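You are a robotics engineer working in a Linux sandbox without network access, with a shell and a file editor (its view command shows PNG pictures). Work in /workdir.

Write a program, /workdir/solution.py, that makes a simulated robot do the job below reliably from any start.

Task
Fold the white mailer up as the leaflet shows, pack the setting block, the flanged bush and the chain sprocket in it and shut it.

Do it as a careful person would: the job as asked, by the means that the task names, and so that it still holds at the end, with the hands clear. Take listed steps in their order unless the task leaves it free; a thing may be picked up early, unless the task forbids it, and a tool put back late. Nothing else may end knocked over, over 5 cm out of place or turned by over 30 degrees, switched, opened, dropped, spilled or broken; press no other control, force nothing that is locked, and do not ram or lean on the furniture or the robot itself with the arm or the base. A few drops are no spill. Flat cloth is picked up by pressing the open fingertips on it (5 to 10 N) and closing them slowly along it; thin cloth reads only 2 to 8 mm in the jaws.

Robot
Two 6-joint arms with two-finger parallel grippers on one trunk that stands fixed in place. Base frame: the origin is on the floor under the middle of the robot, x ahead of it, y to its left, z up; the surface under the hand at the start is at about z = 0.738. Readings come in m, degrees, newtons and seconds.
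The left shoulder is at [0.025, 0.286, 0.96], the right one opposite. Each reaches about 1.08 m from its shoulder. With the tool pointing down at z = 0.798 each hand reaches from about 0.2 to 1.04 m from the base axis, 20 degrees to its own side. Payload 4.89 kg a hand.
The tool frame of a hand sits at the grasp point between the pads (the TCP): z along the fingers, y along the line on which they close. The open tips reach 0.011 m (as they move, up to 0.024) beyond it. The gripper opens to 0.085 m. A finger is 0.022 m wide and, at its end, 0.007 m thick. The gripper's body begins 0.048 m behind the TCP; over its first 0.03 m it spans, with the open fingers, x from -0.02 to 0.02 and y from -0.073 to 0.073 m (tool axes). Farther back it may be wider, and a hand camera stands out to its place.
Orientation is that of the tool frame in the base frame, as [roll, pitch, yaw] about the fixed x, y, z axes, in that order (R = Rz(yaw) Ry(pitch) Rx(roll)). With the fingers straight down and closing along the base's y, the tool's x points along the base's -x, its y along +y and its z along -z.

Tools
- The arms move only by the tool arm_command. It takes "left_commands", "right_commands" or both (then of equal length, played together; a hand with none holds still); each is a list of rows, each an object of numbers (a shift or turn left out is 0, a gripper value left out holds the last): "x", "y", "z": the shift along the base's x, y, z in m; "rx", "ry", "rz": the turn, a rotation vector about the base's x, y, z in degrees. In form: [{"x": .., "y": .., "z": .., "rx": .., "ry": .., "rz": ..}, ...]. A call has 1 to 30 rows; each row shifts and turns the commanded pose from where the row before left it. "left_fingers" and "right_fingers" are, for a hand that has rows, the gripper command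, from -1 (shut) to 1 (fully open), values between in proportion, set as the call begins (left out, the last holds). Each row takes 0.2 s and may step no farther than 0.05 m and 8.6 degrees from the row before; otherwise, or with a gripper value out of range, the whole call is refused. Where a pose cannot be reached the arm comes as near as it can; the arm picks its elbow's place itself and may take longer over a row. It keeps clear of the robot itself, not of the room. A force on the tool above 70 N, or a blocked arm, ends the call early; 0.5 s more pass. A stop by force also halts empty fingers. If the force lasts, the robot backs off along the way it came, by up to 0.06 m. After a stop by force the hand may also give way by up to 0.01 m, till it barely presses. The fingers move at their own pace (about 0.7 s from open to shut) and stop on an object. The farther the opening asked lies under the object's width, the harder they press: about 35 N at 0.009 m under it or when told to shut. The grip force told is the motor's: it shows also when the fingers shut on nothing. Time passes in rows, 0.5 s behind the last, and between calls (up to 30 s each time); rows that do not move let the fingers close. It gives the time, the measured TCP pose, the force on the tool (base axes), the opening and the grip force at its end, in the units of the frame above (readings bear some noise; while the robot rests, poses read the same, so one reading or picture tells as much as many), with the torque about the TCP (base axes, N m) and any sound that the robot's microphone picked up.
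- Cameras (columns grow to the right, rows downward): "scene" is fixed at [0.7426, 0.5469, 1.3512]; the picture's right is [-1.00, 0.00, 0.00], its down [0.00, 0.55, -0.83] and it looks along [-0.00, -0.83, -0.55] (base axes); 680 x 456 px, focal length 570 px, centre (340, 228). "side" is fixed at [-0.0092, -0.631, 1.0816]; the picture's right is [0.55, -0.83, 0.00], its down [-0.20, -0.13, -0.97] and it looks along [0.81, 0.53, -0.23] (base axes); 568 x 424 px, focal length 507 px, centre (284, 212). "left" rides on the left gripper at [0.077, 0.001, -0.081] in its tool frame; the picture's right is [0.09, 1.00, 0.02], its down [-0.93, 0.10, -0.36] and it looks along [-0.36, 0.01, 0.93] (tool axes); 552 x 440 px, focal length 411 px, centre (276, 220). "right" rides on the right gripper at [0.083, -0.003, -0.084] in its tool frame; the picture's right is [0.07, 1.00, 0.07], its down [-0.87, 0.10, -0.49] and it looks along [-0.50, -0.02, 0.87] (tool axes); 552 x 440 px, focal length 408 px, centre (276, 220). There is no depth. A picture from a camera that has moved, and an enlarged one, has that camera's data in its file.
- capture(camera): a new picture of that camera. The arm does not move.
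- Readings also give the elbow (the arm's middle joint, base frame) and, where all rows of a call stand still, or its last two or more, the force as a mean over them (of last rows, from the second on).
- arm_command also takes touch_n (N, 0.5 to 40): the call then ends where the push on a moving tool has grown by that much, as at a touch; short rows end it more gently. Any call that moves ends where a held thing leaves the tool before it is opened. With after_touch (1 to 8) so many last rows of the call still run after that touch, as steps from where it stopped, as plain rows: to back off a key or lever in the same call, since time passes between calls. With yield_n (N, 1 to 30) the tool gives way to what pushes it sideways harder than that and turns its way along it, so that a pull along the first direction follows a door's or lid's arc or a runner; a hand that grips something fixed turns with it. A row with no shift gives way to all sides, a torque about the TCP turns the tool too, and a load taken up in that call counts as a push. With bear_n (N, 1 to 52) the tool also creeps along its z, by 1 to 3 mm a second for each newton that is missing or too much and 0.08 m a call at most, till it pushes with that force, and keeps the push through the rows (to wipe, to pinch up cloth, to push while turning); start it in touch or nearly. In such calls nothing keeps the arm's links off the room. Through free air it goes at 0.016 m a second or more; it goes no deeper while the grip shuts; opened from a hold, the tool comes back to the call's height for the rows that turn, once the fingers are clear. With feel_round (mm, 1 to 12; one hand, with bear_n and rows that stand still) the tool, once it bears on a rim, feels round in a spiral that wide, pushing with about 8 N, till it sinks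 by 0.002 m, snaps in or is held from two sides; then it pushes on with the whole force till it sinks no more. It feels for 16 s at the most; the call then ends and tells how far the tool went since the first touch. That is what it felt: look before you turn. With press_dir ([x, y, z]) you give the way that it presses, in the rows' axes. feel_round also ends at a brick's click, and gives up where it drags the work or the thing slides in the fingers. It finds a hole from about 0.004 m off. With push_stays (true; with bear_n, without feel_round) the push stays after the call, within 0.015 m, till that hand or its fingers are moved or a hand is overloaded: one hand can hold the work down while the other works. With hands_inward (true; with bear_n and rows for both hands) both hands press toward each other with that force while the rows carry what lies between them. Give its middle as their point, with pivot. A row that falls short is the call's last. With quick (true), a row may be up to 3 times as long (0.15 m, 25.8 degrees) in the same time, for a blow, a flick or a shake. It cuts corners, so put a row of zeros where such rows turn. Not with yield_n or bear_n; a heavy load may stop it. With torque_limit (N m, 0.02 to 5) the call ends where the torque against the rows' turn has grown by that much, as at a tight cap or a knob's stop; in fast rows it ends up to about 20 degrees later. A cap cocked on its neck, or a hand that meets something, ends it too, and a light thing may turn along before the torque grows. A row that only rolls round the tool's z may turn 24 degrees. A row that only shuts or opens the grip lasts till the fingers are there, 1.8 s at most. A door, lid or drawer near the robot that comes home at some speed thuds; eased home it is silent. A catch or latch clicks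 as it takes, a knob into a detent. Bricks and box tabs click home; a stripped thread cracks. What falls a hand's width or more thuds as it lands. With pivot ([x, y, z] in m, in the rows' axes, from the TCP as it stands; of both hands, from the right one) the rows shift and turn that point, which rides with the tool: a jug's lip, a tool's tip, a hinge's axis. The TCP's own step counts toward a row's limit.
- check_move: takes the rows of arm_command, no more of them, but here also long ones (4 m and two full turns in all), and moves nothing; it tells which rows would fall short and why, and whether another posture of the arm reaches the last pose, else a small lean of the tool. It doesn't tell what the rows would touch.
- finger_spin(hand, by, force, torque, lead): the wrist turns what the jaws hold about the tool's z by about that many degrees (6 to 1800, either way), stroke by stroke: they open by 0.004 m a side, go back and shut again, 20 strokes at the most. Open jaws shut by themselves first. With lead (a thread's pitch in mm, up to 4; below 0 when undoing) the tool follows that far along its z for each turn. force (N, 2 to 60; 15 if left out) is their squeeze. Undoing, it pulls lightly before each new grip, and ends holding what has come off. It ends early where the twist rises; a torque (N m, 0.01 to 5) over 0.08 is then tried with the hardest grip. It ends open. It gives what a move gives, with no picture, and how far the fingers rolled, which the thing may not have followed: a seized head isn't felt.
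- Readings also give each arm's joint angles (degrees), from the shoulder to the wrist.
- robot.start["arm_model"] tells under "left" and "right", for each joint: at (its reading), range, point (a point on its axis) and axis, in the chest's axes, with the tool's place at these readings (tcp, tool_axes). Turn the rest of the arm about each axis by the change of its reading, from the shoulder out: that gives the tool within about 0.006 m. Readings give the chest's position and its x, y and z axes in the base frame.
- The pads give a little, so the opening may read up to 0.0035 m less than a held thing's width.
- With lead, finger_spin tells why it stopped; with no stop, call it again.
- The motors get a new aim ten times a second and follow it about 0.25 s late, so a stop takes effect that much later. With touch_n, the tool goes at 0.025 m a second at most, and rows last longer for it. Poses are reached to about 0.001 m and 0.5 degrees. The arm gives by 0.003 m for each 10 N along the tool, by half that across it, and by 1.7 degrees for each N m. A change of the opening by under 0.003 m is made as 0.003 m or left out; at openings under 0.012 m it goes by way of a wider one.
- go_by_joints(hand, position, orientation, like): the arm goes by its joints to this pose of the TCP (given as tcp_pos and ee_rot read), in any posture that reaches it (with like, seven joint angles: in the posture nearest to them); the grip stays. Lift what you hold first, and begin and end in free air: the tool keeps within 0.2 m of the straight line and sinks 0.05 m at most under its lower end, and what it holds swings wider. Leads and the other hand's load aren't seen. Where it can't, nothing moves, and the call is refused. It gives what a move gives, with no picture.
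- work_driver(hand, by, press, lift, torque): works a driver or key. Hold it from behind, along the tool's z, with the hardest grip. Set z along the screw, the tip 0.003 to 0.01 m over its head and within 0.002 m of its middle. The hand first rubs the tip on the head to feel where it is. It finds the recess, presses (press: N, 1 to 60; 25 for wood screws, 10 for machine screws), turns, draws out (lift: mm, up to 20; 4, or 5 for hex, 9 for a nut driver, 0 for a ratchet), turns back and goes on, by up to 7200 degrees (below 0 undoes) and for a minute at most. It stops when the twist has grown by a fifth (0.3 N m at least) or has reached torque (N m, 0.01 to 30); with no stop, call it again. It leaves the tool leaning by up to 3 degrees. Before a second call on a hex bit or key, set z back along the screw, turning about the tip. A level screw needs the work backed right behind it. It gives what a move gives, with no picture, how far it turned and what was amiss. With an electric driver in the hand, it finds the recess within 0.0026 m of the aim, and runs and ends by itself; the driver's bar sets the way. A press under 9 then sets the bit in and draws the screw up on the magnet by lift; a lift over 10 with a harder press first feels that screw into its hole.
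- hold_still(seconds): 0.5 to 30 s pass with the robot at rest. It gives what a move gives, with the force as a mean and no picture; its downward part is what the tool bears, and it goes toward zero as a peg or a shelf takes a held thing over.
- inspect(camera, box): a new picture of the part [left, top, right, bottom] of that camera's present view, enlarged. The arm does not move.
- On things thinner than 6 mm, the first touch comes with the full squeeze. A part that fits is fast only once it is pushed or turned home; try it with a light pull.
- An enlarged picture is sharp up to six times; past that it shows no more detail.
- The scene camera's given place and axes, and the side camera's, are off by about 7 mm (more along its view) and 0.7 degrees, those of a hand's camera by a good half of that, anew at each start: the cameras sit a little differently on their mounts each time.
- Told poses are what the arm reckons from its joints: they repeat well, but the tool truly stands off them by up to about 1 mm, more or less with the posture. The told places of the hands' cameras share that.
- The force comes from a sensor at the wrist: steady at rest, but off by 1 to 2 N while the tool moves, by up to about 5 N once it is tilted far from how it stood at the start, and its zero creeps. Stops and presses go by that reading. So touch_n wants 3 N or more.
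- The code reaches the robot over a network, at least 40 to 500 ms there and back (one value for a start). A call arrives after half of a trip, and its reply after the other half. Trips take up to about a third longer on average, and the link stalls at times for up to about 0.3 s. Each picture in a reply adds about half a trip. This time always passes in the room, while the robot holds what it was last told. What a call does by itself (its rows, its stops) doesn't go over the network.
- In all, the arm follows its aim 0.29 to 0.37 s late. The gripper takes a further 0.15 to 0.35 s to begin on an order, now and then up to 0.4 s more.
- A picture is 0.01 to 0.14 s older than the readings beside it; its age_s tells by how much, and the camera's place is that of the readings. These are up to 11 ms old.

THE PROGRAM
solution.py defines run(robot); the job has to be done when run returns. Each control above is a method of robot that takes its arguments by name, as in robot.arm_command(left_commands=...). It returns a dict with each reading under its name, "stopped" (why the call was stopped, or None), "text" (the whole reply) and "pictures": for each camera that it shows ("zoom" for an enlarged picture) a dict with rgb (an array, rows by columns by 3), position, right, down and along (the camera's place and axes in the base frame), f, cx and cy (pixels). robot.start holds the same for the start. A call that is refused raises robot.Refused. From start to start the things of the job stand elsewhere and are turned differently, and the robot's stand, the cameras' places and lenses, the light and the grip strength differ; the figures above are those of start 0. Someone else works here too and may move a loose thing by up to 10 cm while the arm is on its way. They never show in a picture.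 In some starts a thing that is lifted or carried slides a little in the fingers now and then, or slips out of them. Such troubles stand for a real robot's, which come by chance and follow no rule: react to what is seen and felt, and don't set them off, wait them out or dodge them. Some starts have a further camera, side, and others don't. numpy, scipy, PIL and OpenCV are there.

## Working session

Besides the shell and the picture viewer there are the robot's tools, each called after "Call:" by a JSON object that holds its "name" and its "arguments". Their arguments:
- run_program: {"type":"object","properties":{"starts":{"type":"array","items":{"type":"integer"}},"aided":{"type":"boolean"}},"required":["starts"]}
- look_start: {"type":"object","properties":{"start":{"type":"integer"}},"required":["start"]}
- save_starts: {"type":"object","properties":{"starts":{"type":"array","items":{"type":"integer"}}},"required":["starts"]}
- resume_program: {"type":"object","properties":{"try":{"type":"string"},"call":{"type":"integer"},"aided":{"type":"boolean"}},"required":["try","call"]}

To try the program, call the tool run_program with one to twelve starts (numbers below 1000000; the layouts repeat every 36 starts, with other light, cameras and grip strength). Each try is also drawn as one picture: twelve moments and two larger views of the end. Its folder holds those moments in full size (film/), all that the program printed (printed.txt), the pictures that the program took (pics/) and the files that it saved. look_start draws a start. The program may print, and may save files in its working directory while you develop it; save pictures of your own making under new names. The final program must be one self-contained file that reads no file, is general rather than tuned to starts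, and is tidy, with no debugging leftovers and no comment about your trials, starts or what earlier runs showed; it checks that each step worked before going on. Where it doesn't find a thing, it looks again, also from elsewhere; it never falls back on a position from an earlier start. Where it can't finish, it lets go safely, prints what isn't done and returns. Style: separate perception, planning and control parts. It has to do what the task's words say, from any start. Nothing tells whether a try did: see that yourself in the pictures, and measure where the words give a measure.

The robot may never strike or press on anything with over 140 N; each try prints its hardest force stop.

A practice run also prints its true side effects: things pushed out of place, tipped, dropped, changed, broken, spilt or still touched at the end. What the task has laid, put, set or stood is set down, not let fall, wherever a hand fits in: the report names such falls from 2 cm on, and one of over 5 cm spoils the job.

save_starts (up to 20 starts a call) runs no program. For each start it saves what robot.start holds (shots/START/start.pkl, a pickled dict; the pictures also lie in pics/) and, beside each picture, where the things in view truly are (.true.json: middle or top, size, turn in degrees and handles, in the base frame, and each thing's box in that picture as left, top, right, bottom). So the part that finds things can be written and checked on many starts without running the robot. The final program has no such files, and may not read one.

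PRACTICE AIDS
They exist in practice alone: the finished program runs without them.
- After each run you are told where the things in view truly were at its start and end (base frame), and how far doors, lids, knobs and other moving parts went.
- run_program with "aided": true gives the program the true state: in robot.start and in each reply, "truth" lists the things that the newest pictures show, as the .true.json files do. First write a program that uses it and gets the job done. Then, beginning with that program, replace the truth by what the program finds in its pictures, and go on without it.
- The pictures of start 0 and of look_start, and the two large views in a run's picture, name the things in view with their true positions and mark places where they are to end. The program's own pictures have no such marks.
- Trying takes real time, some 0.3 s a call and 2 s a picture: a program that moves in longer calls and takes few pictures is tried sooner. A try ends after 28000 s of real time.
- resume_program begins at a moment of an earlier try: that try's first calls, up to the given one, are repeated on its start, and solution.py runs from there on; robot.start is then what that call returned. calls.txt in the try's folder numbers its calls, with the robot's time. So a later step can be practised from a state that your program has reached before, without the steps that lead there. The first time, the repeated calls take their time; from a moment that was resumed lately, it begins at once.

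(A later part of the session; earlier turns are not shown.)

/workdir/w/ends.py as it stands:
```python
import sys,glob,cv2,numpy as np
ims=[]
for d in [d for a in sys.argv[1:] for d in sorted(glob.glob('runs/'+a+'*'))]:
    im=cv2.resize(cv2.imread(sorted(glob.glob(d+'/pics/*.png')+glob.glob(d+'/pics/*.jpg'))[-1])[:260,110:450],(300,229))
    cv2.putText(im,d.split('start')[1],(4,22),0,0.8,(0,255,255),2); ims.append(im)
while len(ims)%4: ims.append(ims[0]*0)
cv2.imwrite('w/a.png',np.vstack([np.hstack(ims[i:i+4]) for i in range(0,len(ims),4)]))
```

Call:
{"name": "run_program", "arguments": {"starts": [491,492,493,494,495,496,497,498,499,500,501,502]}}

```text
start 491: the program ran to its end; ended at 1183 s after 519 calls; force stops 0; side effects: none; picture: runs/082_start491/film.png
truly, at the start (base frame, m): white mailer middle [0.774, 0.074, 0.741], turned -5.0 degrees; setting block middle [0.929, -0.208, 0.75], turned 1.0 degrees; white mailer inside top [0.775, 0.078, 0.743], turned -5.0 degrees; flanged bush middle [0.61, 0.241, 0.749], turned 19.0 degrees; chain sprocket middle [0.665, 0.29, 0.749], turned -125.0 degrees; white mailer left lid wing middle [0.698, 0.232, 0.741], turned to 0.0 degrees (shut 90.0, open 0.0); white mailer left front ear middle [0.666, 0.008, 0.741], turned to -0.0 degrees (shut 90.0, open 0.0); white mailer tuck flap middle [0.793, 0.294, 0.741], turned to -0.0 degrees (shut 90.0, open 0.0); white mailer front wall middle [0.768, -0.002, 0.741], turned to 0.0 degrees (shut 90.0, open 0.0); white mailer lid middle [0.787, 0.224, 0.741], turned to -0.0 degrees (shut 90.0, open 0.0); white mailer left back ear middle [0.679, 0.157, 0.741], turned to 0.0 degrees (shut 90.0, open 0.0); white mailer back wall middle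 [0.781, 0.15, 0.741], turned to -0.0 degrees (shut 90.0, open 0.0); white mailer left wall top middle [0.639, 0.085, 0.741], turned to -0.0 degrees (shut 90.0, open 0.0); white mailer left outer wall middle [0.667, 0.083, 0.741], turned to -0.0 degrees (shut 90.0, open 0.0); white mailer left inner wall middle [0.612, 0.087, 0.741], turned to -0.0 degrees (shut 90.0, open 0.0); white mailer right front ear middle [0.87, -0.009, 0.741], turned to -0.0 degrees (shut 90.0, open 0.0)
truly, at the end (base frame, m): white mailer middle [0.694, 0.022, 0.741], turned -80.0 degrees; setting block middle [0.673, 0.005, 0.753], turned -80.0 degrees; white mailer inside top [0.698, 0.023, 0.743], turned -80.0 degrees; flanged bush middle [0.724, -0.003, 0.752], turned 31.0 degrees; chain sprocket middle [0.711, 0.059, 0.752], turned -111.0 degrees
truly, parts that move: white mailer left lid wing turns from 90 (shut) to 0 (open) degrees: 0 at the start, -3.1 to 151.9 on the way, 91 at the end; white mailer left front ear turns from 90 (shut) to 0 (open) degrees: -0 at the start, -2.8 to 165.4 on the way, 89.4 at the end; white mailer tuck flap turns from 90 (shut) to 0 (open) degrees: -0 at the start, -0 to 98.1 on the way, 87.9 at the end; white mailer front wall turns from 90 (shut) to 0 (open) degrees: 0 at the start, 0 to 137.8 on the way, 89.3 at the end; white mailer lid turns from 90 (shut) to 0 (open) degrees: -0 at the start, -1 to 91.5 on the way, 91.5 at the end; white mailer left back ear turns from 90 (shut) to 0 (open) degrees: 0 at the start, -4.7 to 164.6 on the way, 89.4 at the end; white mailer back wall turns from 90 (shut) to 0 (open) degrees: -0 at the start, -0 to 137.1 on the way, 91.2 at the end; white mailer left wall top turns from 90 (shut) to 0 (open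) degrees: -0 at the start, -0 to 99 on the way, 93.3 at the end
The mailer is folded, packed and shut.

start 492: the program ran to its end; ended at 1133 s after 501 calls; force stops 0; side effects: none; picture: runs/082_start492/film.png
truly, at the start (base frame, m): white mailer middle [0.781, -0.071, 0.735], turned -106.0 degrees; setting block middle [0.828, 0.196, 0.743], turned -38.0 degrees; white mailer inside top [0.785, -0.072, 0.736], turned -106.0 degrees; flanged bush middle [0.849, 0.366, 0.743], turned -1.0 degrees; chain sprocket middle [0.942, -0.344, 0.743], turned -55.0 degrees; white mailer right front ear middle [0.681, -0.148, 0.735], turned to -0.0 degrees (shut 90.0, open 0.0); white mailer right inner wall middle [0.736, -0.227, 0.735], turned to 0.0 degrees (shut 90.0, open 0.0); white mailer right wall top middle [0.743, -0.202, 0.735], turned to -0.0 degrees (shut 90.0, open 0.0); white mailer right outer wall middle [0.751, -0.175, 0.735], turned to -0.0 degrees (shut 90.0, open 0.0); white mailer front wall middle [0.708, -0.05, 0.735], turned to 0.0 degrees (shut 90.0, open 0.0); white mailer right back ear middle [0.824, -0.19, 0.735], turned to 0.0 degrees (shut 90.0, open 0.0); white mailer left front ear middle [0.738, 0.048, 0.735], turned to -0.0 degrees (shut 90.0, open 0.0); white mailer back wall middle [0.854, -0.092, 0.735], turned to -0.0 degrees (shut 90.0, open 0.0); white mailer right lid wing middle [0.902, -0.199, 0.735], turned to 0.0 degrees (shut 90.0, open 0.0); white mailer left inner wall middle [0.827, 0.085, 0.735], turned to 0.0 degrees (shut 90.0, open 0.0); white mailer left outer wall middle [0.811, 0.033, 0.735], turned to -0.0 degrees (shut 90.0, open 0.0)
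truly, at the end (base frame, m): white mailer middle [0.704, 0.013, 0.735], turned -83.0 degrees; setting block middle [0.684, -0.003, 0.746], turned -84.0 degrees; white mailer inside top [0.708, 0.013, 0.736], turned -83.0 degrees; flanged bush middle [0.732, -0.015, 0.746], turned 10.0 degrees; chain sprocket middle [0.723, 0.049, 0.746], turned -54.0 degrees
truly, parts that move: white mailer right front ear turns from 90 (shut) to 0 (open) degrees: -0 at the start, -5.9 to 166.5 on the way, 89.4 at the end; white mailer right inner wall turns from 90 (shut) to 0 (open) degrees: 0 at the start, 0 to 110.2 on the way, 85 at the end; white mailer right wall top turns from 90 (shut) to 0 (open) degrees: -0 at the start, -0 to 99.5 on the way, 94.1 at the end; white mailer right outer wall turns from 90 (shut) to 0 (open) degrees: -0 at the start, -0.6 to 90.5 on the way, 89.4 at the end; white mailer front wall turns from 90 (shut) to 0 (open) degrees: 0 at the start, 0 to 137.7 on the way, 89.3 at the end; white mailer right back ear turns from 90 (shut) to 0 (open) degrees: 0 at the start, -1.3 to 166.6 on the way, 89.4 at the end; white mailer left front ear turns from 90 (shut) to 0 (open) degrees: -0 at the start, -2.8 to 165.9 on the way, 89.4 at the end; white mailer back wall turns from 90 (shut) to 0 (open) degrees: -0 at the start, -0 to 137.4 on the way, 91.2 at the end
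The mailer is folded, packed and shut.

start 493: the program ran to its end; ended at 1182 s after 529 calls; force stops 0; side effects: none; picture: runs/082_start493/film.png
truly, at the start (base frame, m): white mailer middle [0.713, -0.022, 0.741], turned -85.0 degrees; setting block middle [0.789, 0.255, 0.75], turned -113.0 degrees; white mailer inside top [0.717, -0.021, 0.743], turned -85.0 degrees; flanged bush middle [0.926, -0.165, 0.749], turned 179.0 degrees; chain sprocket middle [0.857, 0.244, 0.749], turned 57.0 degrees; white mailer right front ear middle [0.648, -0.13, 0.741], turned to -0.0 degrees (shut 90.0, open 0.0); white mailer right inner wall middle [0.728, -0.184, 0.741], turned to 0.0 degrees (shut 90.0, open 0.0); white mailer right wall top middle [0.726, -0.157, 0.741], turned to -0.0 degrees (shut 90.0, open 0.0); white mailer right outer wall middle [0.723, -0.129, 0.741], turned to -0.0 degrees (shut 90.0, open 0.0); white mailer front wall middle [0.638, -0.029, 0.741], turned to 0.0 degrees (shut 90.0, open 0.0); white mailer right back ear middle [0.797, -0.117, 0.741], turned to 0.0 degrees (shut 90.0, open 0.0); white mailer back wall middle [0.789, -0.015, 0.741], turned to -0.0 degrees (shut 90.0, open 0.0); white mailer right lid wing middle [0.872, -0.097, 0.741], turned to 0.0 degrees (shut 90.0, open 0.0); white mailer left front ear middle [0.63, 0.073, 0.741], turned to -0.0 degrees (shut 90.0, open 0.0); white mailer left inner wall middle [0.699, 0.14, 0.741], turned to 0.0 degrees (shut 90.0, open 0.0); white mailer left outer wall middle [0.704, 0.086, 0.741], turned to -0.0 degrees (shut 90.0, open 0.0)
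truly, at the end (base frame, m): white mailer middle [0.689, 0.021, 0.741], turned -78.0 degrees; setting block middle [0.67, 0.002, 0.753], turned -77.0 degrees; white mailer inside top [0.693, 0.022, 0.743], turned -78.0 degrees; flanged bush middle [0.718, -0.003, 0.752], turned 175.0 degrees; chain sprocket middle [0.703, 0.057, 0.752], turned 82.0 degrees
truly, parts that move: white mailer right front ear turns from 90 (shut) to 0 (open) degrees: -0 at the start, -5.2 to 164.9 on the way, 89.4 at the end; white mailer right inner wall turns from 90 (shut) to 0 (open) degrees: 0 at the start, 0 to 107.4 on the way, 85.1 at the end; white mailer right wall top turns from 90 (shut) to 0 (open) degrees: -0 at the start, -0 to 99.2 on the way, 94.1 at the end; white mailer right outer wall turns from 90 (shut) to 0 (open) degrees: -0 at the start, -0.6 to 90.2 on the way, 89.4 at the end; white mailer front wall turns from 90 (shut) to 0 (open) degrees: 0 at the start, 0 to 137.4 on the way, 89.3 at the end; white mailer right back ear turns from 90 (shut) to 0 (open) degrees: 0 at the start, -1.4 to 164.7 on the way, 89.4 at the end; white mailer back wall turns from 90 (shut) to 0 (open) degrees: -0 at the start, -0 to 136.8 on the way, 91.2 at the end; white mailer right lid wing turns from 90 (shut) to 0 (open) degrees: 0 at the start, 0 to 152.3 on the way, 91.2 at the end
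The mailer is folded, packed and shut.

start 494: the program ran to its end; ended at 1069 s after 493 calls; force stops 0; side effects: none; picture: runs/082_start494/film.png
truly, at the start (base frame, m): white mailer middle [0.766, -0.077, 0.738], turned -122.0 degrees; setting block middle [0.675, -0.434, 0.745], turned 96.0 degrees; white mailer inside top [0.769, -0.079, 0.739], turned -122.0 degrees; flanged bush middle [0.977, 0.169, 0.747], turned -156.0 degrees; chain sprocket middle [0.933, 0.104, 0.746], turned 64.0 degrees; white mailer right inner wall middle [0.68, -0.215, 0.738], turned to 0.0 degrees (shut 90.0, open 0.0); white mailer left front ear middle [0.757, 0.05, 0.738], turned to -0.0 degrees (shut 90.0, open 0.0); white mailer right wall top middle [0.694, -0.192, 0.738], turned to -0.0 degrees (shut 90.0, open 0.0); white mailer right front ear middle [0.649, -0.124, 0.738], turned to -0.0 degrees (shut 90.0, open 0.0); white mailer front wall middle [0.702, -0.036, 0.738], turned to 0.0 degrees (shut 90.0, open 0.0); white mailer right outer wall middle [0.709, -0.168, 0.738], turned to -0.0 degrees (shut 90.0, open 0.0); white mailer left outer wall middle [0.823, 0.015, 0.738], turned to -0.0 degrees (shut 90.0, open 0.0); white mailer left wall top middle [0.838, 0.039, 0.738], turned to -0.0 degrees (shut 90.0, open 0.0); white mailer left inner wall middle [0.852, 0.062, 0.738], turned to 0.0 degrees (shut 90.0, open 0.0); white mailer right back ear middle [0.775, -0.203, 0.738], turned to 0.0 degrees (shut 90.0, open 0.0); white mailer right lid wing middle [0.847, -0.233, 0.738], turned to 0.0 degrees (shut 90.0, open 0.0)
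truly, at the end (base frame, m): white mailer middle [0.715, -0.015, 0.738], turned -101.0 degrees; setting block middle [0.692, -0.023, 0.748], turned 78.0 degrees; white mailer inside top [0.719, -0.016, 0.739], turned -101.0 degrees; flanged bush middle [0.734, -0.05, 0.749], turned -152.0 degrees; chain sprocket middle [0.744, 0.013, 0.749], turned 73.0 degrees
truly, parts that move: white mailer right inner wall turns from 90 (shut) to 0 (open) degrees: 0 at the start, 0 to 108.7 on the way, 85.8 at the end; white mailer left front ear turns from 90 (shut) to 0 (open) degrees: -0 at the start, -6.4 to 166 on the way, 89.4 at the end; white mailer right wall top turns from 90 (shut) to 0 (open) degrees: -0 at the start, -0 to 98.3 on the way, 93.3 at the end; white mailer right front ear turns from 90 (shut) to 0 (open) degrees: -0 at the start, -3 to 167.5 on the way, 89.4 at the end; white mailer front wall turns from 90 (shut) to 0 (open) degrees: 0 at the start, 0 to 137.9 on the way, 89.3 at the end; white mailer right outer wall turns from 90 (shut) to 0 (open) degrees: -0 at the start, -2 to 90.6 on the way, 89.4 at the end; white mailer left outer wall turns from 90 (shut) to 0 (open) degrees: -0 at the start, -0.7 to 90.5 on the way, 89.4 at the end; white mailer left wall top turns from 90 (shut) to 0 (open) degrees: -0 at the start, -0 to 99.5 on the way, 94 at the end
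The mailer is folded, packed and shut.

start 495: the program ran to its end; ended at 1118 s after 524 calls; force stops 0; side effects: none; picture: runs/082_start495/film.png
truly, at the start (base frame, m): white mailer middle [0.798, -0.154, 0.75], turned -136.0 degrees; setting block middle [0.814, -0.442, 0.757], turned -65.0 degrees; white mailer inside top [0.801, -0.157, 0.751], turned -136.0 degrees; flanged bush middle [0.852, 0.212, 0.759], turned 30.0 degrees; chain sprocket middle [0.846, 0.273, 0.757], turned 155.0 degrees; white mailer right inner wall middle [0.681, -0.267, 0.75], turned to 0.0 degrees (shut 90.0, open 0.0); white mailer right wall top middle [0.7, -0.248, 0.75], turned to -0.0 degrees (shut 90.0, open 0.0); white mailer right outer wall middle [0.721, -0.229, 0.75], turned to -0.0 degrees (shut 90.0, open 0.0); white mailer right front ear middle [0.673, -0.171, 0.75], turned to -0.0 degrees (shut 90.0, open 0.0); white mailer right back ear middle [0.776, -0.278, 0.75], turned to 0.0 degrees (shut 90.0, open 0.0); white mailer left front ear middle [0.82, -0.029, 0.75], turned to -0.0 degrees (shut 90.0, open 0.0); white mailer right lid wing middle [0.839, -0.325, 0.75], turned to 0.0 degrees (shut 90.0, open 0.0); white mailer front wall middle [0.746, -0.099, 0.75], turned to 0.0 degrees (shut 90.0, open 0.0); white mailer back wall middle [0.851, -0.209, 0.75], turned to -0.0 degrees (shut 90.0, open 0.0); white mailer left wall top middle [0.897, -0.06, 0.75], turned to -0.0 degrees (shut 90.0, open 0.0); white mailer left inner wall middle [0.916, -0.041, 0.75], turned to 0.0 degrees (shut 90.0, open 0.0)
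truly, at the end (base frame, m): white mailer middle [0.707, 0.005, 0.749], turned -87.0 degrees; setting block middle [0.686, -0.009, 0.76], turned -87.0 degrees; white mailer inside top [0.711, 0.005, 0.751], turned -87.0 degrees; flanged bush middle [0.732, -0.024, 0.761], turned 47.0 degrees; chain sprocket middle [0.729, 0.037, 0.76], turned 170.0 degrees
truly, parts that move: white mailer right inner wall turns from 90 (shut) to 0 (open) degrees: 0 at the start, 0 to 108.8 on the way, 85 at the end; white mailer right wall top turns from 90 (shut) to 0 (open) degrees: -0 at the start, -0 to 99.5 on the way, 94.1 at the end; white mailer right outer wall turns from 90 (shut) to 0 (open) degrees: -0 at the start, -0.6 to 90.5 on the way, 89.4 at the end; white mailer right front ear turns from 90 (shut) to 0 (open) degrees: -0 at the start, -5.3 to 165.3 on the way, 89.4 at the end; white mailer right back ear turns from 90 (shut) to 0 (open) degrees: 0 at the start, -1.2 to 172 on the way, 89.4 at the end; white mailer left front ear turns from 90 (shut) to 0 (open) degrees: -0 at the start, -2.9 to 166.7 on the way, 89.4 at the end; white mailer right lid wing turns from 90 (shut) to 0 (open) degrees: 0 at the start, -0.2 to 157.9 on the way, 94.4 at the end; white mailer front wall turns from 90 (shut) to 0 (open) degrees: 0 at the start, -0.1 to 137.4 on the way, 89.3 at the end
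The mailer is folded, packed and shut.

start 496: the program ran to its end; ended at 1232 s after 552 calls; force stops 0; side effects: none; picture: runs/082_start496/film.png
truly, at the start (base frame, m): white mailer middle [0.739, -0.076, 0.746], turned -87.0 degrees; setting block middle [0.897, 0.148, 0.754], turned -17.0 degrees; white mailer inside top [0.743, -0.076, 0.747], turned -87.0 degrees; flanged bush middle [0.927, -0.371, 0.754], turned -156.0 degrees; chain sprocket middle [0.758, 0.278, 0.755], turned 176.0 degrees; white mailer right inner wall middle [0.747, -0.238, 0.746], turned to 0.0 degrees (shut 90.0, open 0.0); white mailer right wall top middle [0.746, -0.211, 0.746], turned to -0.0 degrees (shut 90.0, open 0.0); white mailer right front ear middle [0.67, -0.182, 0.746], turned to -0.0 degrees (shut 90.0, open 0.0); white mailer right outer wall middle [0.744, -0.184, 0.746], turned to -0.0 degrees (shut 90.0, open 0.0); white mailer right back ear middle [0.819, -0.174, 0.746], turned to 0.0 degrees (shut 90.0, open 0.0); white mailer front wall middle [0.663, -0.08, 0.746], turned to 0.0 degrees (shut 90.0, open 0.0); white mailer left inner wall middle [0.73, 0.087, 0.746], turned to 0.0 degrees (shut 90.0, open 0.0); white mailer back wall middle [0.815, -0.072, 0.746], turned to -0.0 degrees (shut 90.0, open 0.0); white mailer right lid wing middle [0.895, -0.157, 0.746], turned to 0.0 degrees (shut 90.0, open 0.0); white mailer left wall top middle [0.731, 0.06, 0.746], turned to -0.0 degrees (shut 90.0, open 0.0); white mailer left outer wall middle [0.733, 0.032, 0.746], turned to -0.0 degrees (shut 90.0, open 0.0)
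truly, at the end (base frame, m): white mailer middle [0.683, -0.011, 0.746], turned -101.0 degrees; setting block middle [0.66, -0.02, 0.757], turned -100.0 degrees; white mailer inside top [0.687, -0.012, 0.747], turned -101.0 degrees; flanged bush middle [0.701, -0.045, 0.757], turned -170.0 degrees; chain sprocket middle [0.712, 0.015, 0.757], turned 173.0 degrees
truly, parts that move: white mailer right inner wall turns from 90 (shut) to 0 (open) degrees: 0 at the start, 0 to 108.7 on the way, 86.3 at the end; white mailer right wall top turns from 90 (shut) to 0 (open) degrees: -0 at the start, -0.1 to 97.9 on the way, 92.8 at the end; white mailer right front ear turns from 90 (shut) to 0 (open) degrees: -0 at the start, -2.8 to 172 on the way, 89.5 at the end; white mailer right outer wall turns from 90 (shut) to 0 (open) degrees: -0 at the start, -1.5 to 90.5 on the way, 89.4 at the end; white mailer right back ear turns from 90 (shut) to 0 (open) degrees: 0 at the start, -3.3 to 165.4 on the way, 89.4 at the end; white mailer front wall turns from 90 (shut) to 0 (open) degrees: 0 at the start, -0.1 to 137.1 on the way, 89.3 at the end; white mailer left inner wall turns from 90 (shut) to 0 (open) degrees: 0 at the start, 0 to 109.6 on the way, 85.1 at the end; white mailer back wall turns from 90 (shut) to 0 (open) degrees: -0 at the start, -0 to 136.2 on the way, 91.2 at the end
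The mailer is folded, packed and shut.

start 497: the program ran to its end; ended at 1108 s after 525 calls; force stops 0; side effects: none; picture: runs/082_start497/film.png
truly, at the start (base frame, m): white mailer middle [0.712, -0.044, 0.742], turned -122.0 degrees; setting block middle [0.727, -0.377, 0.75], turned -103.0 degrees; white mailer inside top [0.716, -0.046, 0.743], turned -122.0 degrees; flanged bush middle [0.851, 0.269, 0.751], turned -122.0 degrees; chain sprocket middle [0.868, 0.175, 0.749], turned -158.0 degrees; white mailer right inner wall middle [0.626, -0.182, 0.742], turned to 0.0 degrees (shut 90.0, open 0.0); white mailer right wall top middle [0.641, -0.16, 0.742], turned to -0.0 degrees (shut 90.0, open 0.0); white mailer right outer wall middle [0.655, -0.136, 0.742], turned to -0.0 degrees (shut 90.0, open 0.0); white mailer right front ear middle [0.595, -0.091, 0.742], turned to -0.0 degrees (shut 90.0, open 0.0); white mailer right back ear middle [0.722, -0.17, 0.742], turned to 0.0 degrees (shut 90.0, open 0.0); white mailer right lid wing middle [0.794, -0.2, 0.742], turned to 0.0 degrees (shut 90.0, open 0.0); white mailer front wall middle [0.648, -0.004, 0.742], turned to 0.0 degrees (shut 90.0, open 0.0); white mailer back wall middle [0.777, -0.084, 0.742], turned to -0.0 degrees (shut 90.0, open 0.0); white mailer lid middle [0.84, -0.124, 0.742], turned to -0.0 degrees (shut 90.0, open 0.0); white mailer left front ear middle [0.703, 0.082, 0.742], turned to -0.0 degrees (shut 90.0, open 0.0); white mailer left outer wall middle [0.77, 0.048, 0.742], turned to -0.0 degrees (shut 90.0, open 0.0)
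truly, at the end (base frame, m): white mailer middle [0.693, -0.022, 0.742], turned -105.0 degrees; setting block middle [0.667, -0.03, 0.753], turned -105.0 degrees; white mailer inside top [0.697, -0.023, 0.743], turned -105.0 degrees; flanged bush middle [0.708, -0.058, 0.754], turned -129.0 degrees; chain sprocket middle [0.723, 0.003, 0.752], turned -156.0 degrees
truly, parts that move: white mailer right inner wall turns from 90 (shut) to 0 (open) degrees: 0 at the start, 0 to 108.3 on the way, 85.8 at the end; white mailer right wall top turns from 90 (shut) to 0 (open) degrees: -0 at the start, -0 to 98.8 on the way, 93.3 at the end; white mailer right outer wall turns from 90 (shut) to 0 (open) degrees: -0 at the start, -2 to 90.6 on the way, 89.4 at the end; white mailer right front ear turns from 90 (shut) to 0 (open) degrees: -0 at the start, -2.5 to 172 on the way, 89.4 at the end; white mailer right back ear turns from 90 (shut) to 0 (open) degrees: 0 at the start, -5.6 to 163.4 on the way, 89.4 at the end; white mailer right lid wing turns from 90 (shut) to 0 (open) degrees: 0 at the start, -3.6 to 153 on the way, 91.6 at the end; white mailer front wall turns from 90 (shut) to 0 (open) degrees: 0 at the start, -0.1 to 137.5 on the way, 89.3 at the end; white mailer back wall turns from 90 (shut) to 0 (open) degrees: -0 at the start, -0 to 137 on the way, 91.2 at the end
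The mailer is folded, packed and shut.

start 498: the program ran to its end; ended at 1153 s after 528 calls; force stops 0; side effects: none; picture: runs/082_start498/film.png
truly, at the start (base frame, m): white mailer middle [0.727, 0.284, 0.747], turned 139.0 degrees; setting block middle [0.922, -0.091, 0.755], turned -150.0 degrees; white mailer inside top [0.725, 0.281, 0.748], turned 139.0 degrees; flanged bush middle [0.688, 0.599, 0.754], turned 91.0 degrees; chain sprocket middle [0.78, 0.602, 0.755], turned -94.0 degrees; white mailer tuck flap middle [0.583, 0.117, 0.747], turned to -0.0 degrees (shut 90.0, open 0.0); white mailer left lid wing middle [0.696, 0.111, 0.747], turned to 0.0 degrees (shut 90.0, open 0.0); white mailer lid middle [0.629, 0.17, 0.747], turned to -0.0 degrees (shut 90.0, open 0.0); white mailer right inner wall middle [0.604, 0.39, 0.747], turned to 0.0 degrees (shut 90.0, open 0.0); white mailer right lid wing middle [0.561, 0.228, 0.747], turned to 0.0 degrees (shut 90.0, open 0.0); white mailer right wall top middle [0.625, 0.373, 0.747], turned to -0.0 degrees (shut 90.0, open 0.0); white mailer left back ear middle [0.756, 0.161, 0.747], turned to 0.0 degrees (shut 90.0, open 0.0); white mailer back wall middle [0.678, 0.226, 0.747], turned to -0.0 degrees (shut 90.0, open 0.0); white mailer right outer wall middle [0.646, 0.355, 0.747], turned to -0.0 degrees (shut 90.0, open 0.0); white mailer right front ear middle [0.699, 0.407, 0.747], turned to -0.0 degrees (shut 90.0, open 0.0); white mailer right back ear middle [0.601, 0.294, 0.747], turned to 0.0 degrees (shut 90.0, open 0.0)
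truly, at the end (base frame, m): white mailer middle [0.674, 0.022, 0.746], turned -73.0 degrees; setting block middle [0.656, 0.001, 0.758], turned -73.0 degrees; white mailer inside top [0.678, 0.023, 0.748], turned -73.0 degrees; flanged bush middle [0.707, 0.0, 0.757], turned 92.0 degrees; chain sprocket middle [0.686, 0.059, 0.758], turned -91.0 degrees
truly, parts that move: white mailer tuck flap turns from 90 (shut) to 0 (open) degrees: -0 at the start, -0 to 96.8 on the way, 87.9 at the end; white mailer left lid wing turns from 90 (shut) to 0 (open) degrees: 0 at the start, -3.1 to 152.2 on the way, 91.1 at the end; white mailer lid turns from 90 (shut) to 0 (open) degrees: -0 at the start, -0.4 to 91.5 on the way, 91.5 at the end; white mailer right inner wall turns from 90 (shut) to 0 (open) degrees: 0 at the start, 0 to 108.7 on the way, 85 at the end; white mailer right lid wing turns from 90 (shut) to 0 (open) degrees: 0 at the start, -0.1 to 158 on the way, 94.7 at the end; white mailer right wall top turns from 90 (shut) to 0 (open) degrees: -0 at the start, -0.1 to 99.6 on the way, 94.1 at the end; white mailer left back ear turns from 90 (shut) to 0 (open) degrees: 0 at the start, -4.4 to 172 on the way, 89.4 at the end; white mailer back wall turns from 90 (shut) to 0 (open) degrees: -0 at the start, -0 to 136.9 on the way, 91.2 at the end
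The mailer is folded, packed and shut.

start 499: the program ran to its end; ended at 1131 s after 519 calls; force stops 0; side effects: none; picture: runs/082_start499/film.png
truly, at the start (base frame, m): white mailer middle [0.795, -0.048, 0.749], turned 95.0 degrees; setting block middle [0.812, -0.287, 0.757], turned 179.0 degrees; white mailer inside top [0.791, -0.048, 0.75], turned 95.0 degrees; flanged bush middle [0.759, 0.303, 0.757], turned -160.0 degrees; chain sprocket middle [0.817, 0.186, 0.757], turned 33.0 degrees; white mailer left lid wing middle [0.652, -0.149, 0.749], turned to 0.0 degrees (shut 90.0, open 0.0); white mailer tuck flap middle [0.575, -0.066, 0.749], turned to -0.0 degrees (shut 90.0, open 0.0); white mailer lid middle [0.645, -0.06, 0.749], turned to -0.0 degrees (shut 90.0, open 0.0); white mailer left back ear middle [0.729, -0.155, 0.749], turned to 0.0 degrees (shut 90.0, open 0.0); white mailer back wall middle [0.719, -0.054, 0.749], turned to -0.0 degrees (shut 90.0, open 0.0); white mailer right lid wing middle [0.637, 0.029, 0.749], turned to 0.0 degrees (shut 90.0, open 0.0); white mailer left outer wall middle [0.804, -0.155, 0.749], turned to -0.0 degrees (shut 90.0, open 0.0); white mailer left wall top middle [0.807, -0.183, 0.749], turned to -0.0 degrees (shut 90.0, open 0.0); white mailer left inner wall middle [0.809, -0.21, 0.749], turned to 0.0 degrees (shut 90.0, open 0.0); white mailer right back ear middle [0.712, 0.048, 0.749], turned to 0.0 degrees (shut 90.0, open 0.0); white mailer right inner wall middle [0.782, 0.115, 0.749], turned to 0.0 degrees (shut 90.0, open 0.0)
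truly, at the end (base frame, m): white mailer middle [0.665, -0.001, 0.749], turned -92.0 degrees; setting block middle [0.642, -0.014, 0.76], turned 88.0 degrees; white mailer inside top [0.669, -0.002, 0.75], turned -92.0 degrees; flanged bush middle [0.688, -0.033, 0.76], turned -155.0 degrees; chain sprocket middle [0.692, 0.031, 0.76], turned 46.0 degrees
truly, parts that move: white mailer left lid wing turns from 90 (shut) to 0 (open) degrees: 0 at the start, 0 to 156.4 on the way, 93.7 at the end; white mailer tuck flap turns from 90 (shut) to 0 (open) degrees: -0 at the start, -0 to 97 on the way, 87.9 at the end; white mailer lid turns from 90 (shut) to 0 (open) degrees: -0 at the start, -0.7 to 91.5 on the way, 91.5 at the end; white mailer left back ear turns from 90 (shut) to 0 (open) degrees: 0 at the start, -1.3 to 164 on the way, 89.4 at the end; white mailer back wall turns from 90 (shut) to 0 (open) degrees: -0 at the start, -0 to 137.3 on the way, 91.2 at the end; white mailer right lid wing turns from 90 (shut) to 0 (open) degrees: 0 at the start, -3.3 to 154.5 on the way, 91.8 at the end; white mailer left outer wall turns from 90 (shut) to 0 (open) degrees: -0 at the start, -0.7 to 90.5 on the way, 89.4 at the end; white mailer left wall top turns from 90 (shut) to 0 (open) degrees: -0 at the start, -0 to 99.5 on the way, 94.1 at the end
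The mailer is folded, packed and shut.

start 500: the program ran to its end; ended at 1193 s after 544 calls; force stops 0; side effects: none; picture: runs/082_start500/film.png
truly, at the start (base frame, m): white mailer middle [0.756, 0.122, 0.747], turned -114.0 degrees; setting block middle [0.786, 0.423, 0.756], turned 156.0 degrees; white mailer inside top [0.76, 0.12, 0.749], turned -114.0 degrees; flanged bush middle [0.912, -0.096, 0.756], turned 121.0 degrees; chain sprocket middle [0.676, 0.319, 0.756], turned 37.0 degrees; white mailer right inner wall middle [0.691, -0.028, 0.747], turned to 0.0 degrees (shut 90.0, open 0.0); white mailer right wall top middle [0.701, -0.003, 0.747], turned to -0.0 degrees (shut 90.0, open 0.0); white mailer right front ear middle [0.647, 0.058, 0.747], turned to -0.0 degrees (shut 90.0, open 0.0); white mailer right outer wall middle [0.713, 0.023, 0.747], turned to -0.0 degrees (shut 90.0, open 0.0); white mailer right back ear middle [0.783, -0.002, 0.747], turned to 0.0 degrees (shut 90.0, open 0.0); white mailer left front ear middle [0.729, 0.245, 0.747], turned to -0.0 degrees (shut 90.0, open 0.0); white mailer front wall middle [0.687, 0.152, 0.747], turned to 0.0 degrees (shut 90.0, open 0.0); white mailer left inner wall middle [0.822, 0.271, 0.747], turned to 0.0 degrees (shut 90.0, open 0.0); white mailer right lid wing middle [0.859, -0.021, 0.747], turned to 0.0 degrees (shut 90.0, open 0.0); white mailer left wall top middle [0.811, 0.246, 0.747], turned to -0.0 degrees (shut 90.0, open 0.0); white mailer back wall middle [0.826, 0.091, 0.747], turned to -0.0 degrees (shut 90.0, open 0.0)
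truly, at the end (base frame, m): white mailer middle [0.704, 0.013, 0.747], turned -80.0 degrees; setting block middle [0.684, -0.005, 0.759], turned 99.0 degrees; white mailer inside top [0.708, 0.013, 0.749], turned -80.0 degrees; flanged bush middle [0.732, -0.012, 0.758], turned 116.0 degrees; chain sprocket middle [0.721, 0.049, 0.758], turned 45.0 degrees
truly, parts that move: white mailer right inner wall turns from 90 (shut) to 0 (open) degrees: 0 at the start, 0 to 109 on the way, 85.3 at the end; white mailer right wall top turns from 90 (shut) to 0 (open) degrees: -0 at the start, -0 to 99.2 on the way, 93.9 at the end; white mailer right front ear turns from 90 (shut) to 0 (open) degrees: -0 at the start, -5.7 to 165.7 on the way, 89.4 at the end; white mailer right outer wall turns from 90 (shut) to 0 (open) degrees: -0 at the start, -0.6 to 90.4 on the way, 89.4 at the end; white mailer right back ear turns from 90 (shut) to 0 (open) degrees: 0 at the start, -1.3 to 172 on the way, 89.4 at the end; white mailer left front ear turns from 90 (shut) to 0 (open) degrees: -0 at the start, -2.8 to 172 on the way, 89.4 at the end; white mailer front wall turns from 90 (shut) to 0 (open) degrees: 0 at the start, 0 to 137.6 on the way, 89.3 at the end; white mailer left inner wall turns from 90 (shut) to 0 (open) degrees: 0 at the start, 0 to 107.9 on the way, 85.9 at the end
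The mailer is folded, packed and shut.

start 501: the program ran to its end; ended at 1245 s after 577 calls; force stops 0; side effects: none; picture: runs/082_start501/film.png
truly, at the start (base frame, m): white mailer middle [0.784, 0.2, 0.75], turned -116.0 degrees; setting block middle [0.686, -0.068, 0.757], turned 147.0 degrees; white mailer inside top [0.788, 0.199, 0.751], turned -116.0 degrees; flanged bush middle [0.799, 0.417, 0.758], turned 11.0 degrees; chain sprocket middle [0.75, 0.527, 0.758], turned 112.0 degrees; white mailer right inner wall middle [0.714, 0.054, 0.75], turned to 0.0 degrees (shut 90.0, open 0.0); white mailer right wall top middle [0.725, 0.078, 0.75], turned to -0.0 degrees (shut 90.0, open 0.0); white mailer right front ear middle [0.673, 0.141, 0.75], turned to -0.0 degrees (shut 90.0, open 0.0); white mailer right outer wall middle [0.737, 0.103, 0.75], turned to -0.0 degrees (shut 90.0, open 0.0); white mailer right back ear middle [0.807, 0.076, 0.75], turned to 0.0 degrees (shut 90.0, open 0.0); white mailer front wall middle [0.716, 0.233, 0.75], turned to 0.0 degrees (shut 90.0, open 0.0); white mailer right lid wing middle [0.882, 0.054, 0.75], turned to 0.0 degrees (shut 90.0, open 0.0); white mailer back wall middle [0.853, 0.167, 0.75], turned to -0.0 degrees (shut 90.0, open 0.0)
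truly, at the end (base frame, m): white mailer middle [0.699, 0.02, 0.75], turned -80.0 degrees; setting block middle [0.68, 0.004, 0.76], turned 100.0 degrees; white mailer inside top [0.703, 0.021, 0.751], turned -80.0 degrees; flanged bush middle [0.728, -0.006, 0.761], turned 19.0 degrees; chain sprocket middle [0.714, 0.056, 0.761], turned 143.0 degrees
truly, parts that move: white mailer right inner wall turns from 90 (shut) to 0 (open) degrees: 0 at the start, 0 to 108.6 on the way, 85 at the end; white mailer right wall top turns from 90 (shut) to 0 (open) degrees: -0 at the start, -0 to 99.4 on the way, 94.2 at the end; white mailer right front ear turns from 90 (shut) to 0 (open) degrees: -0 at the start, -4.9 to 167 on the way, 89.4 at the end; white mailer right outer wall turns from 90 (shut) to 0 (open) degrees: -0 at the start, -0.5 to 90.5 on the way, 89.4 at the end; white mailer right back ear turns from 90 (shut) to 0 (open) degrees: 0 at the start, -1.4 to 172 on the way, 89.4 at the end; white mailer front wall turns from 90 (shut) to 0 (open) degrees: 0 at the start, 0 to 137.3 on the way, 89.3 at the end; white mailer right lid wing turns from 90 (shut) to 0 (open) degrees: 0 at the start, 0 to 147.9 on the way, 88.7 at the end; white mailer back wall turns from 90 (shut) to 0 (open) degrees: -0 at the start, -0 to 136.8 on the way, 91.2 at the end
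The chain sprocket slipped out of the fingers and is looked for again.
The mailer is folded, packed and shut.

start 502: the program ran to its end; ended at 1194 s after 518 calls; force stops 0; side effects: none; picture: runs/082_start502/film.png
truly, at the start (base frame, m): white mailer middle [0.782, -0.126, 0.74], turned 51.0 degrees; setting block middle [0.888, 0.163, 0.748], turned -70.0 degrees; white mailer inside top [0.779, -0.123, 0.741], turned 51.0 degrees; flanged bush middle [0.776, -0.431, 0.749], turned -149.0 degrees; chain sprocket middle [0.898, 0.242, 0.748], turned 108.0 degrees; white mailer right lid wing middle [0.72, 0.039, 0.74], turned to 0.0 degrees (shut 90.0, open 0.0); white mailer left inner wall middle [0.68, -0.253, 0.74], turned to 0.0 degrees (shut 90.0, open 0.0); white mailer left wall top middle [0.697, -0.232, 0.74], turned to -0.0 degrees (shut 90.0, open 0.0); white mailer left front ear middle [0.777, -0.252, 0.74], turned to -0.0 degrees (shut 90.0, open 0.0); white mailer left outer wall middle [0.715, -0.21, 0.74], turned to -0.0 degrees (shut 90.0, open 0.0); white mailer tuck flap middle [0.609, 0.013, 0.74], turned to -0.0 degrees (shut 90.0, open 0.0); white mailer right back ear middle [0.787, 0.001, 0.74], turned to 0.0 degrees (shut 90.0, open 0.0); white mailer left back ear middle [0.66, -0.159, 0.74], turned to 0.0 degrees (shut 90.0, open 0.0); white mailer lid middle [0.665, -0.032, 0.74], turned to -0.0 degrees (shut 90.0, open 0.0); white mailer right inner wall middle [0.884, 0.002, 0.74], turned to 0.0 degrees (shut 90.0, open 0.0)
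truly, at the end (base frame, m): white mailer middle [0.67, -0.009, 0.74], turned -100.0 degrees; setting block middle [0.646, -0.019, 0.751], turned -100.0 degrees; white mailer inside top [0.674, -0.009, 0.741], turned -100.0 degrees; flanged bush middle [0.688, -0.043, 0.751], turned -159.0 degrees; chain sprocket middle [0.695, 0.019, 0.751], turned 111.0 degrees
truly, parts that move: white mailer right lid wing turns from 90 (shut) to 0 (open) degrees: 0 at the start, -3.8 to 153.2 on the way, 91.7 at the end; white mailer left inner wall turns from 90 (shut) to 0 (open) degrees: 0 at the start, 0 to 108.9 on the way, 85 at the end; white mailer left wall top turns from 90 (shut) to 0 (open) degrees: -0 at the start, -0 to 99.3 on the way, 94.1 at the end; white mailer left front ear turns from 90 (shut) to 0 (open) degrees: -0 at the start, -5.9 to 165.9 on the way, 89.4 at the end; white mailer left outer wall turns from 90 (shut) to 0 (open) degrees: -0 at the start, -0.7 to 90.4 on the way, 89.4 at the end; white mailer tuck flap turns from 90 (shut) to 0 (open) degrees: -0 at the start, -0.1 to 96.8 on the way, 87.9 at the end; white mailer right back ear turns from 90 (shut) to 0 (open) degrees: 0 at the start, -5.7 to 164.7 on the way, 89.4 at the end; white mailer left back ear turns from 90 (shut) to 0 (open) degrees: 0 at the start, -1.2 to 168.2 on the way, 89.4 at the end
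The mailer is folded, packed and shut.
```

```bash
cd /workdir && cmp solution.py w/solution_082.py && echo same && wc solution.py && python w/ends.py 082
```

```text
same
 2050 10559 91453 solution.py
```

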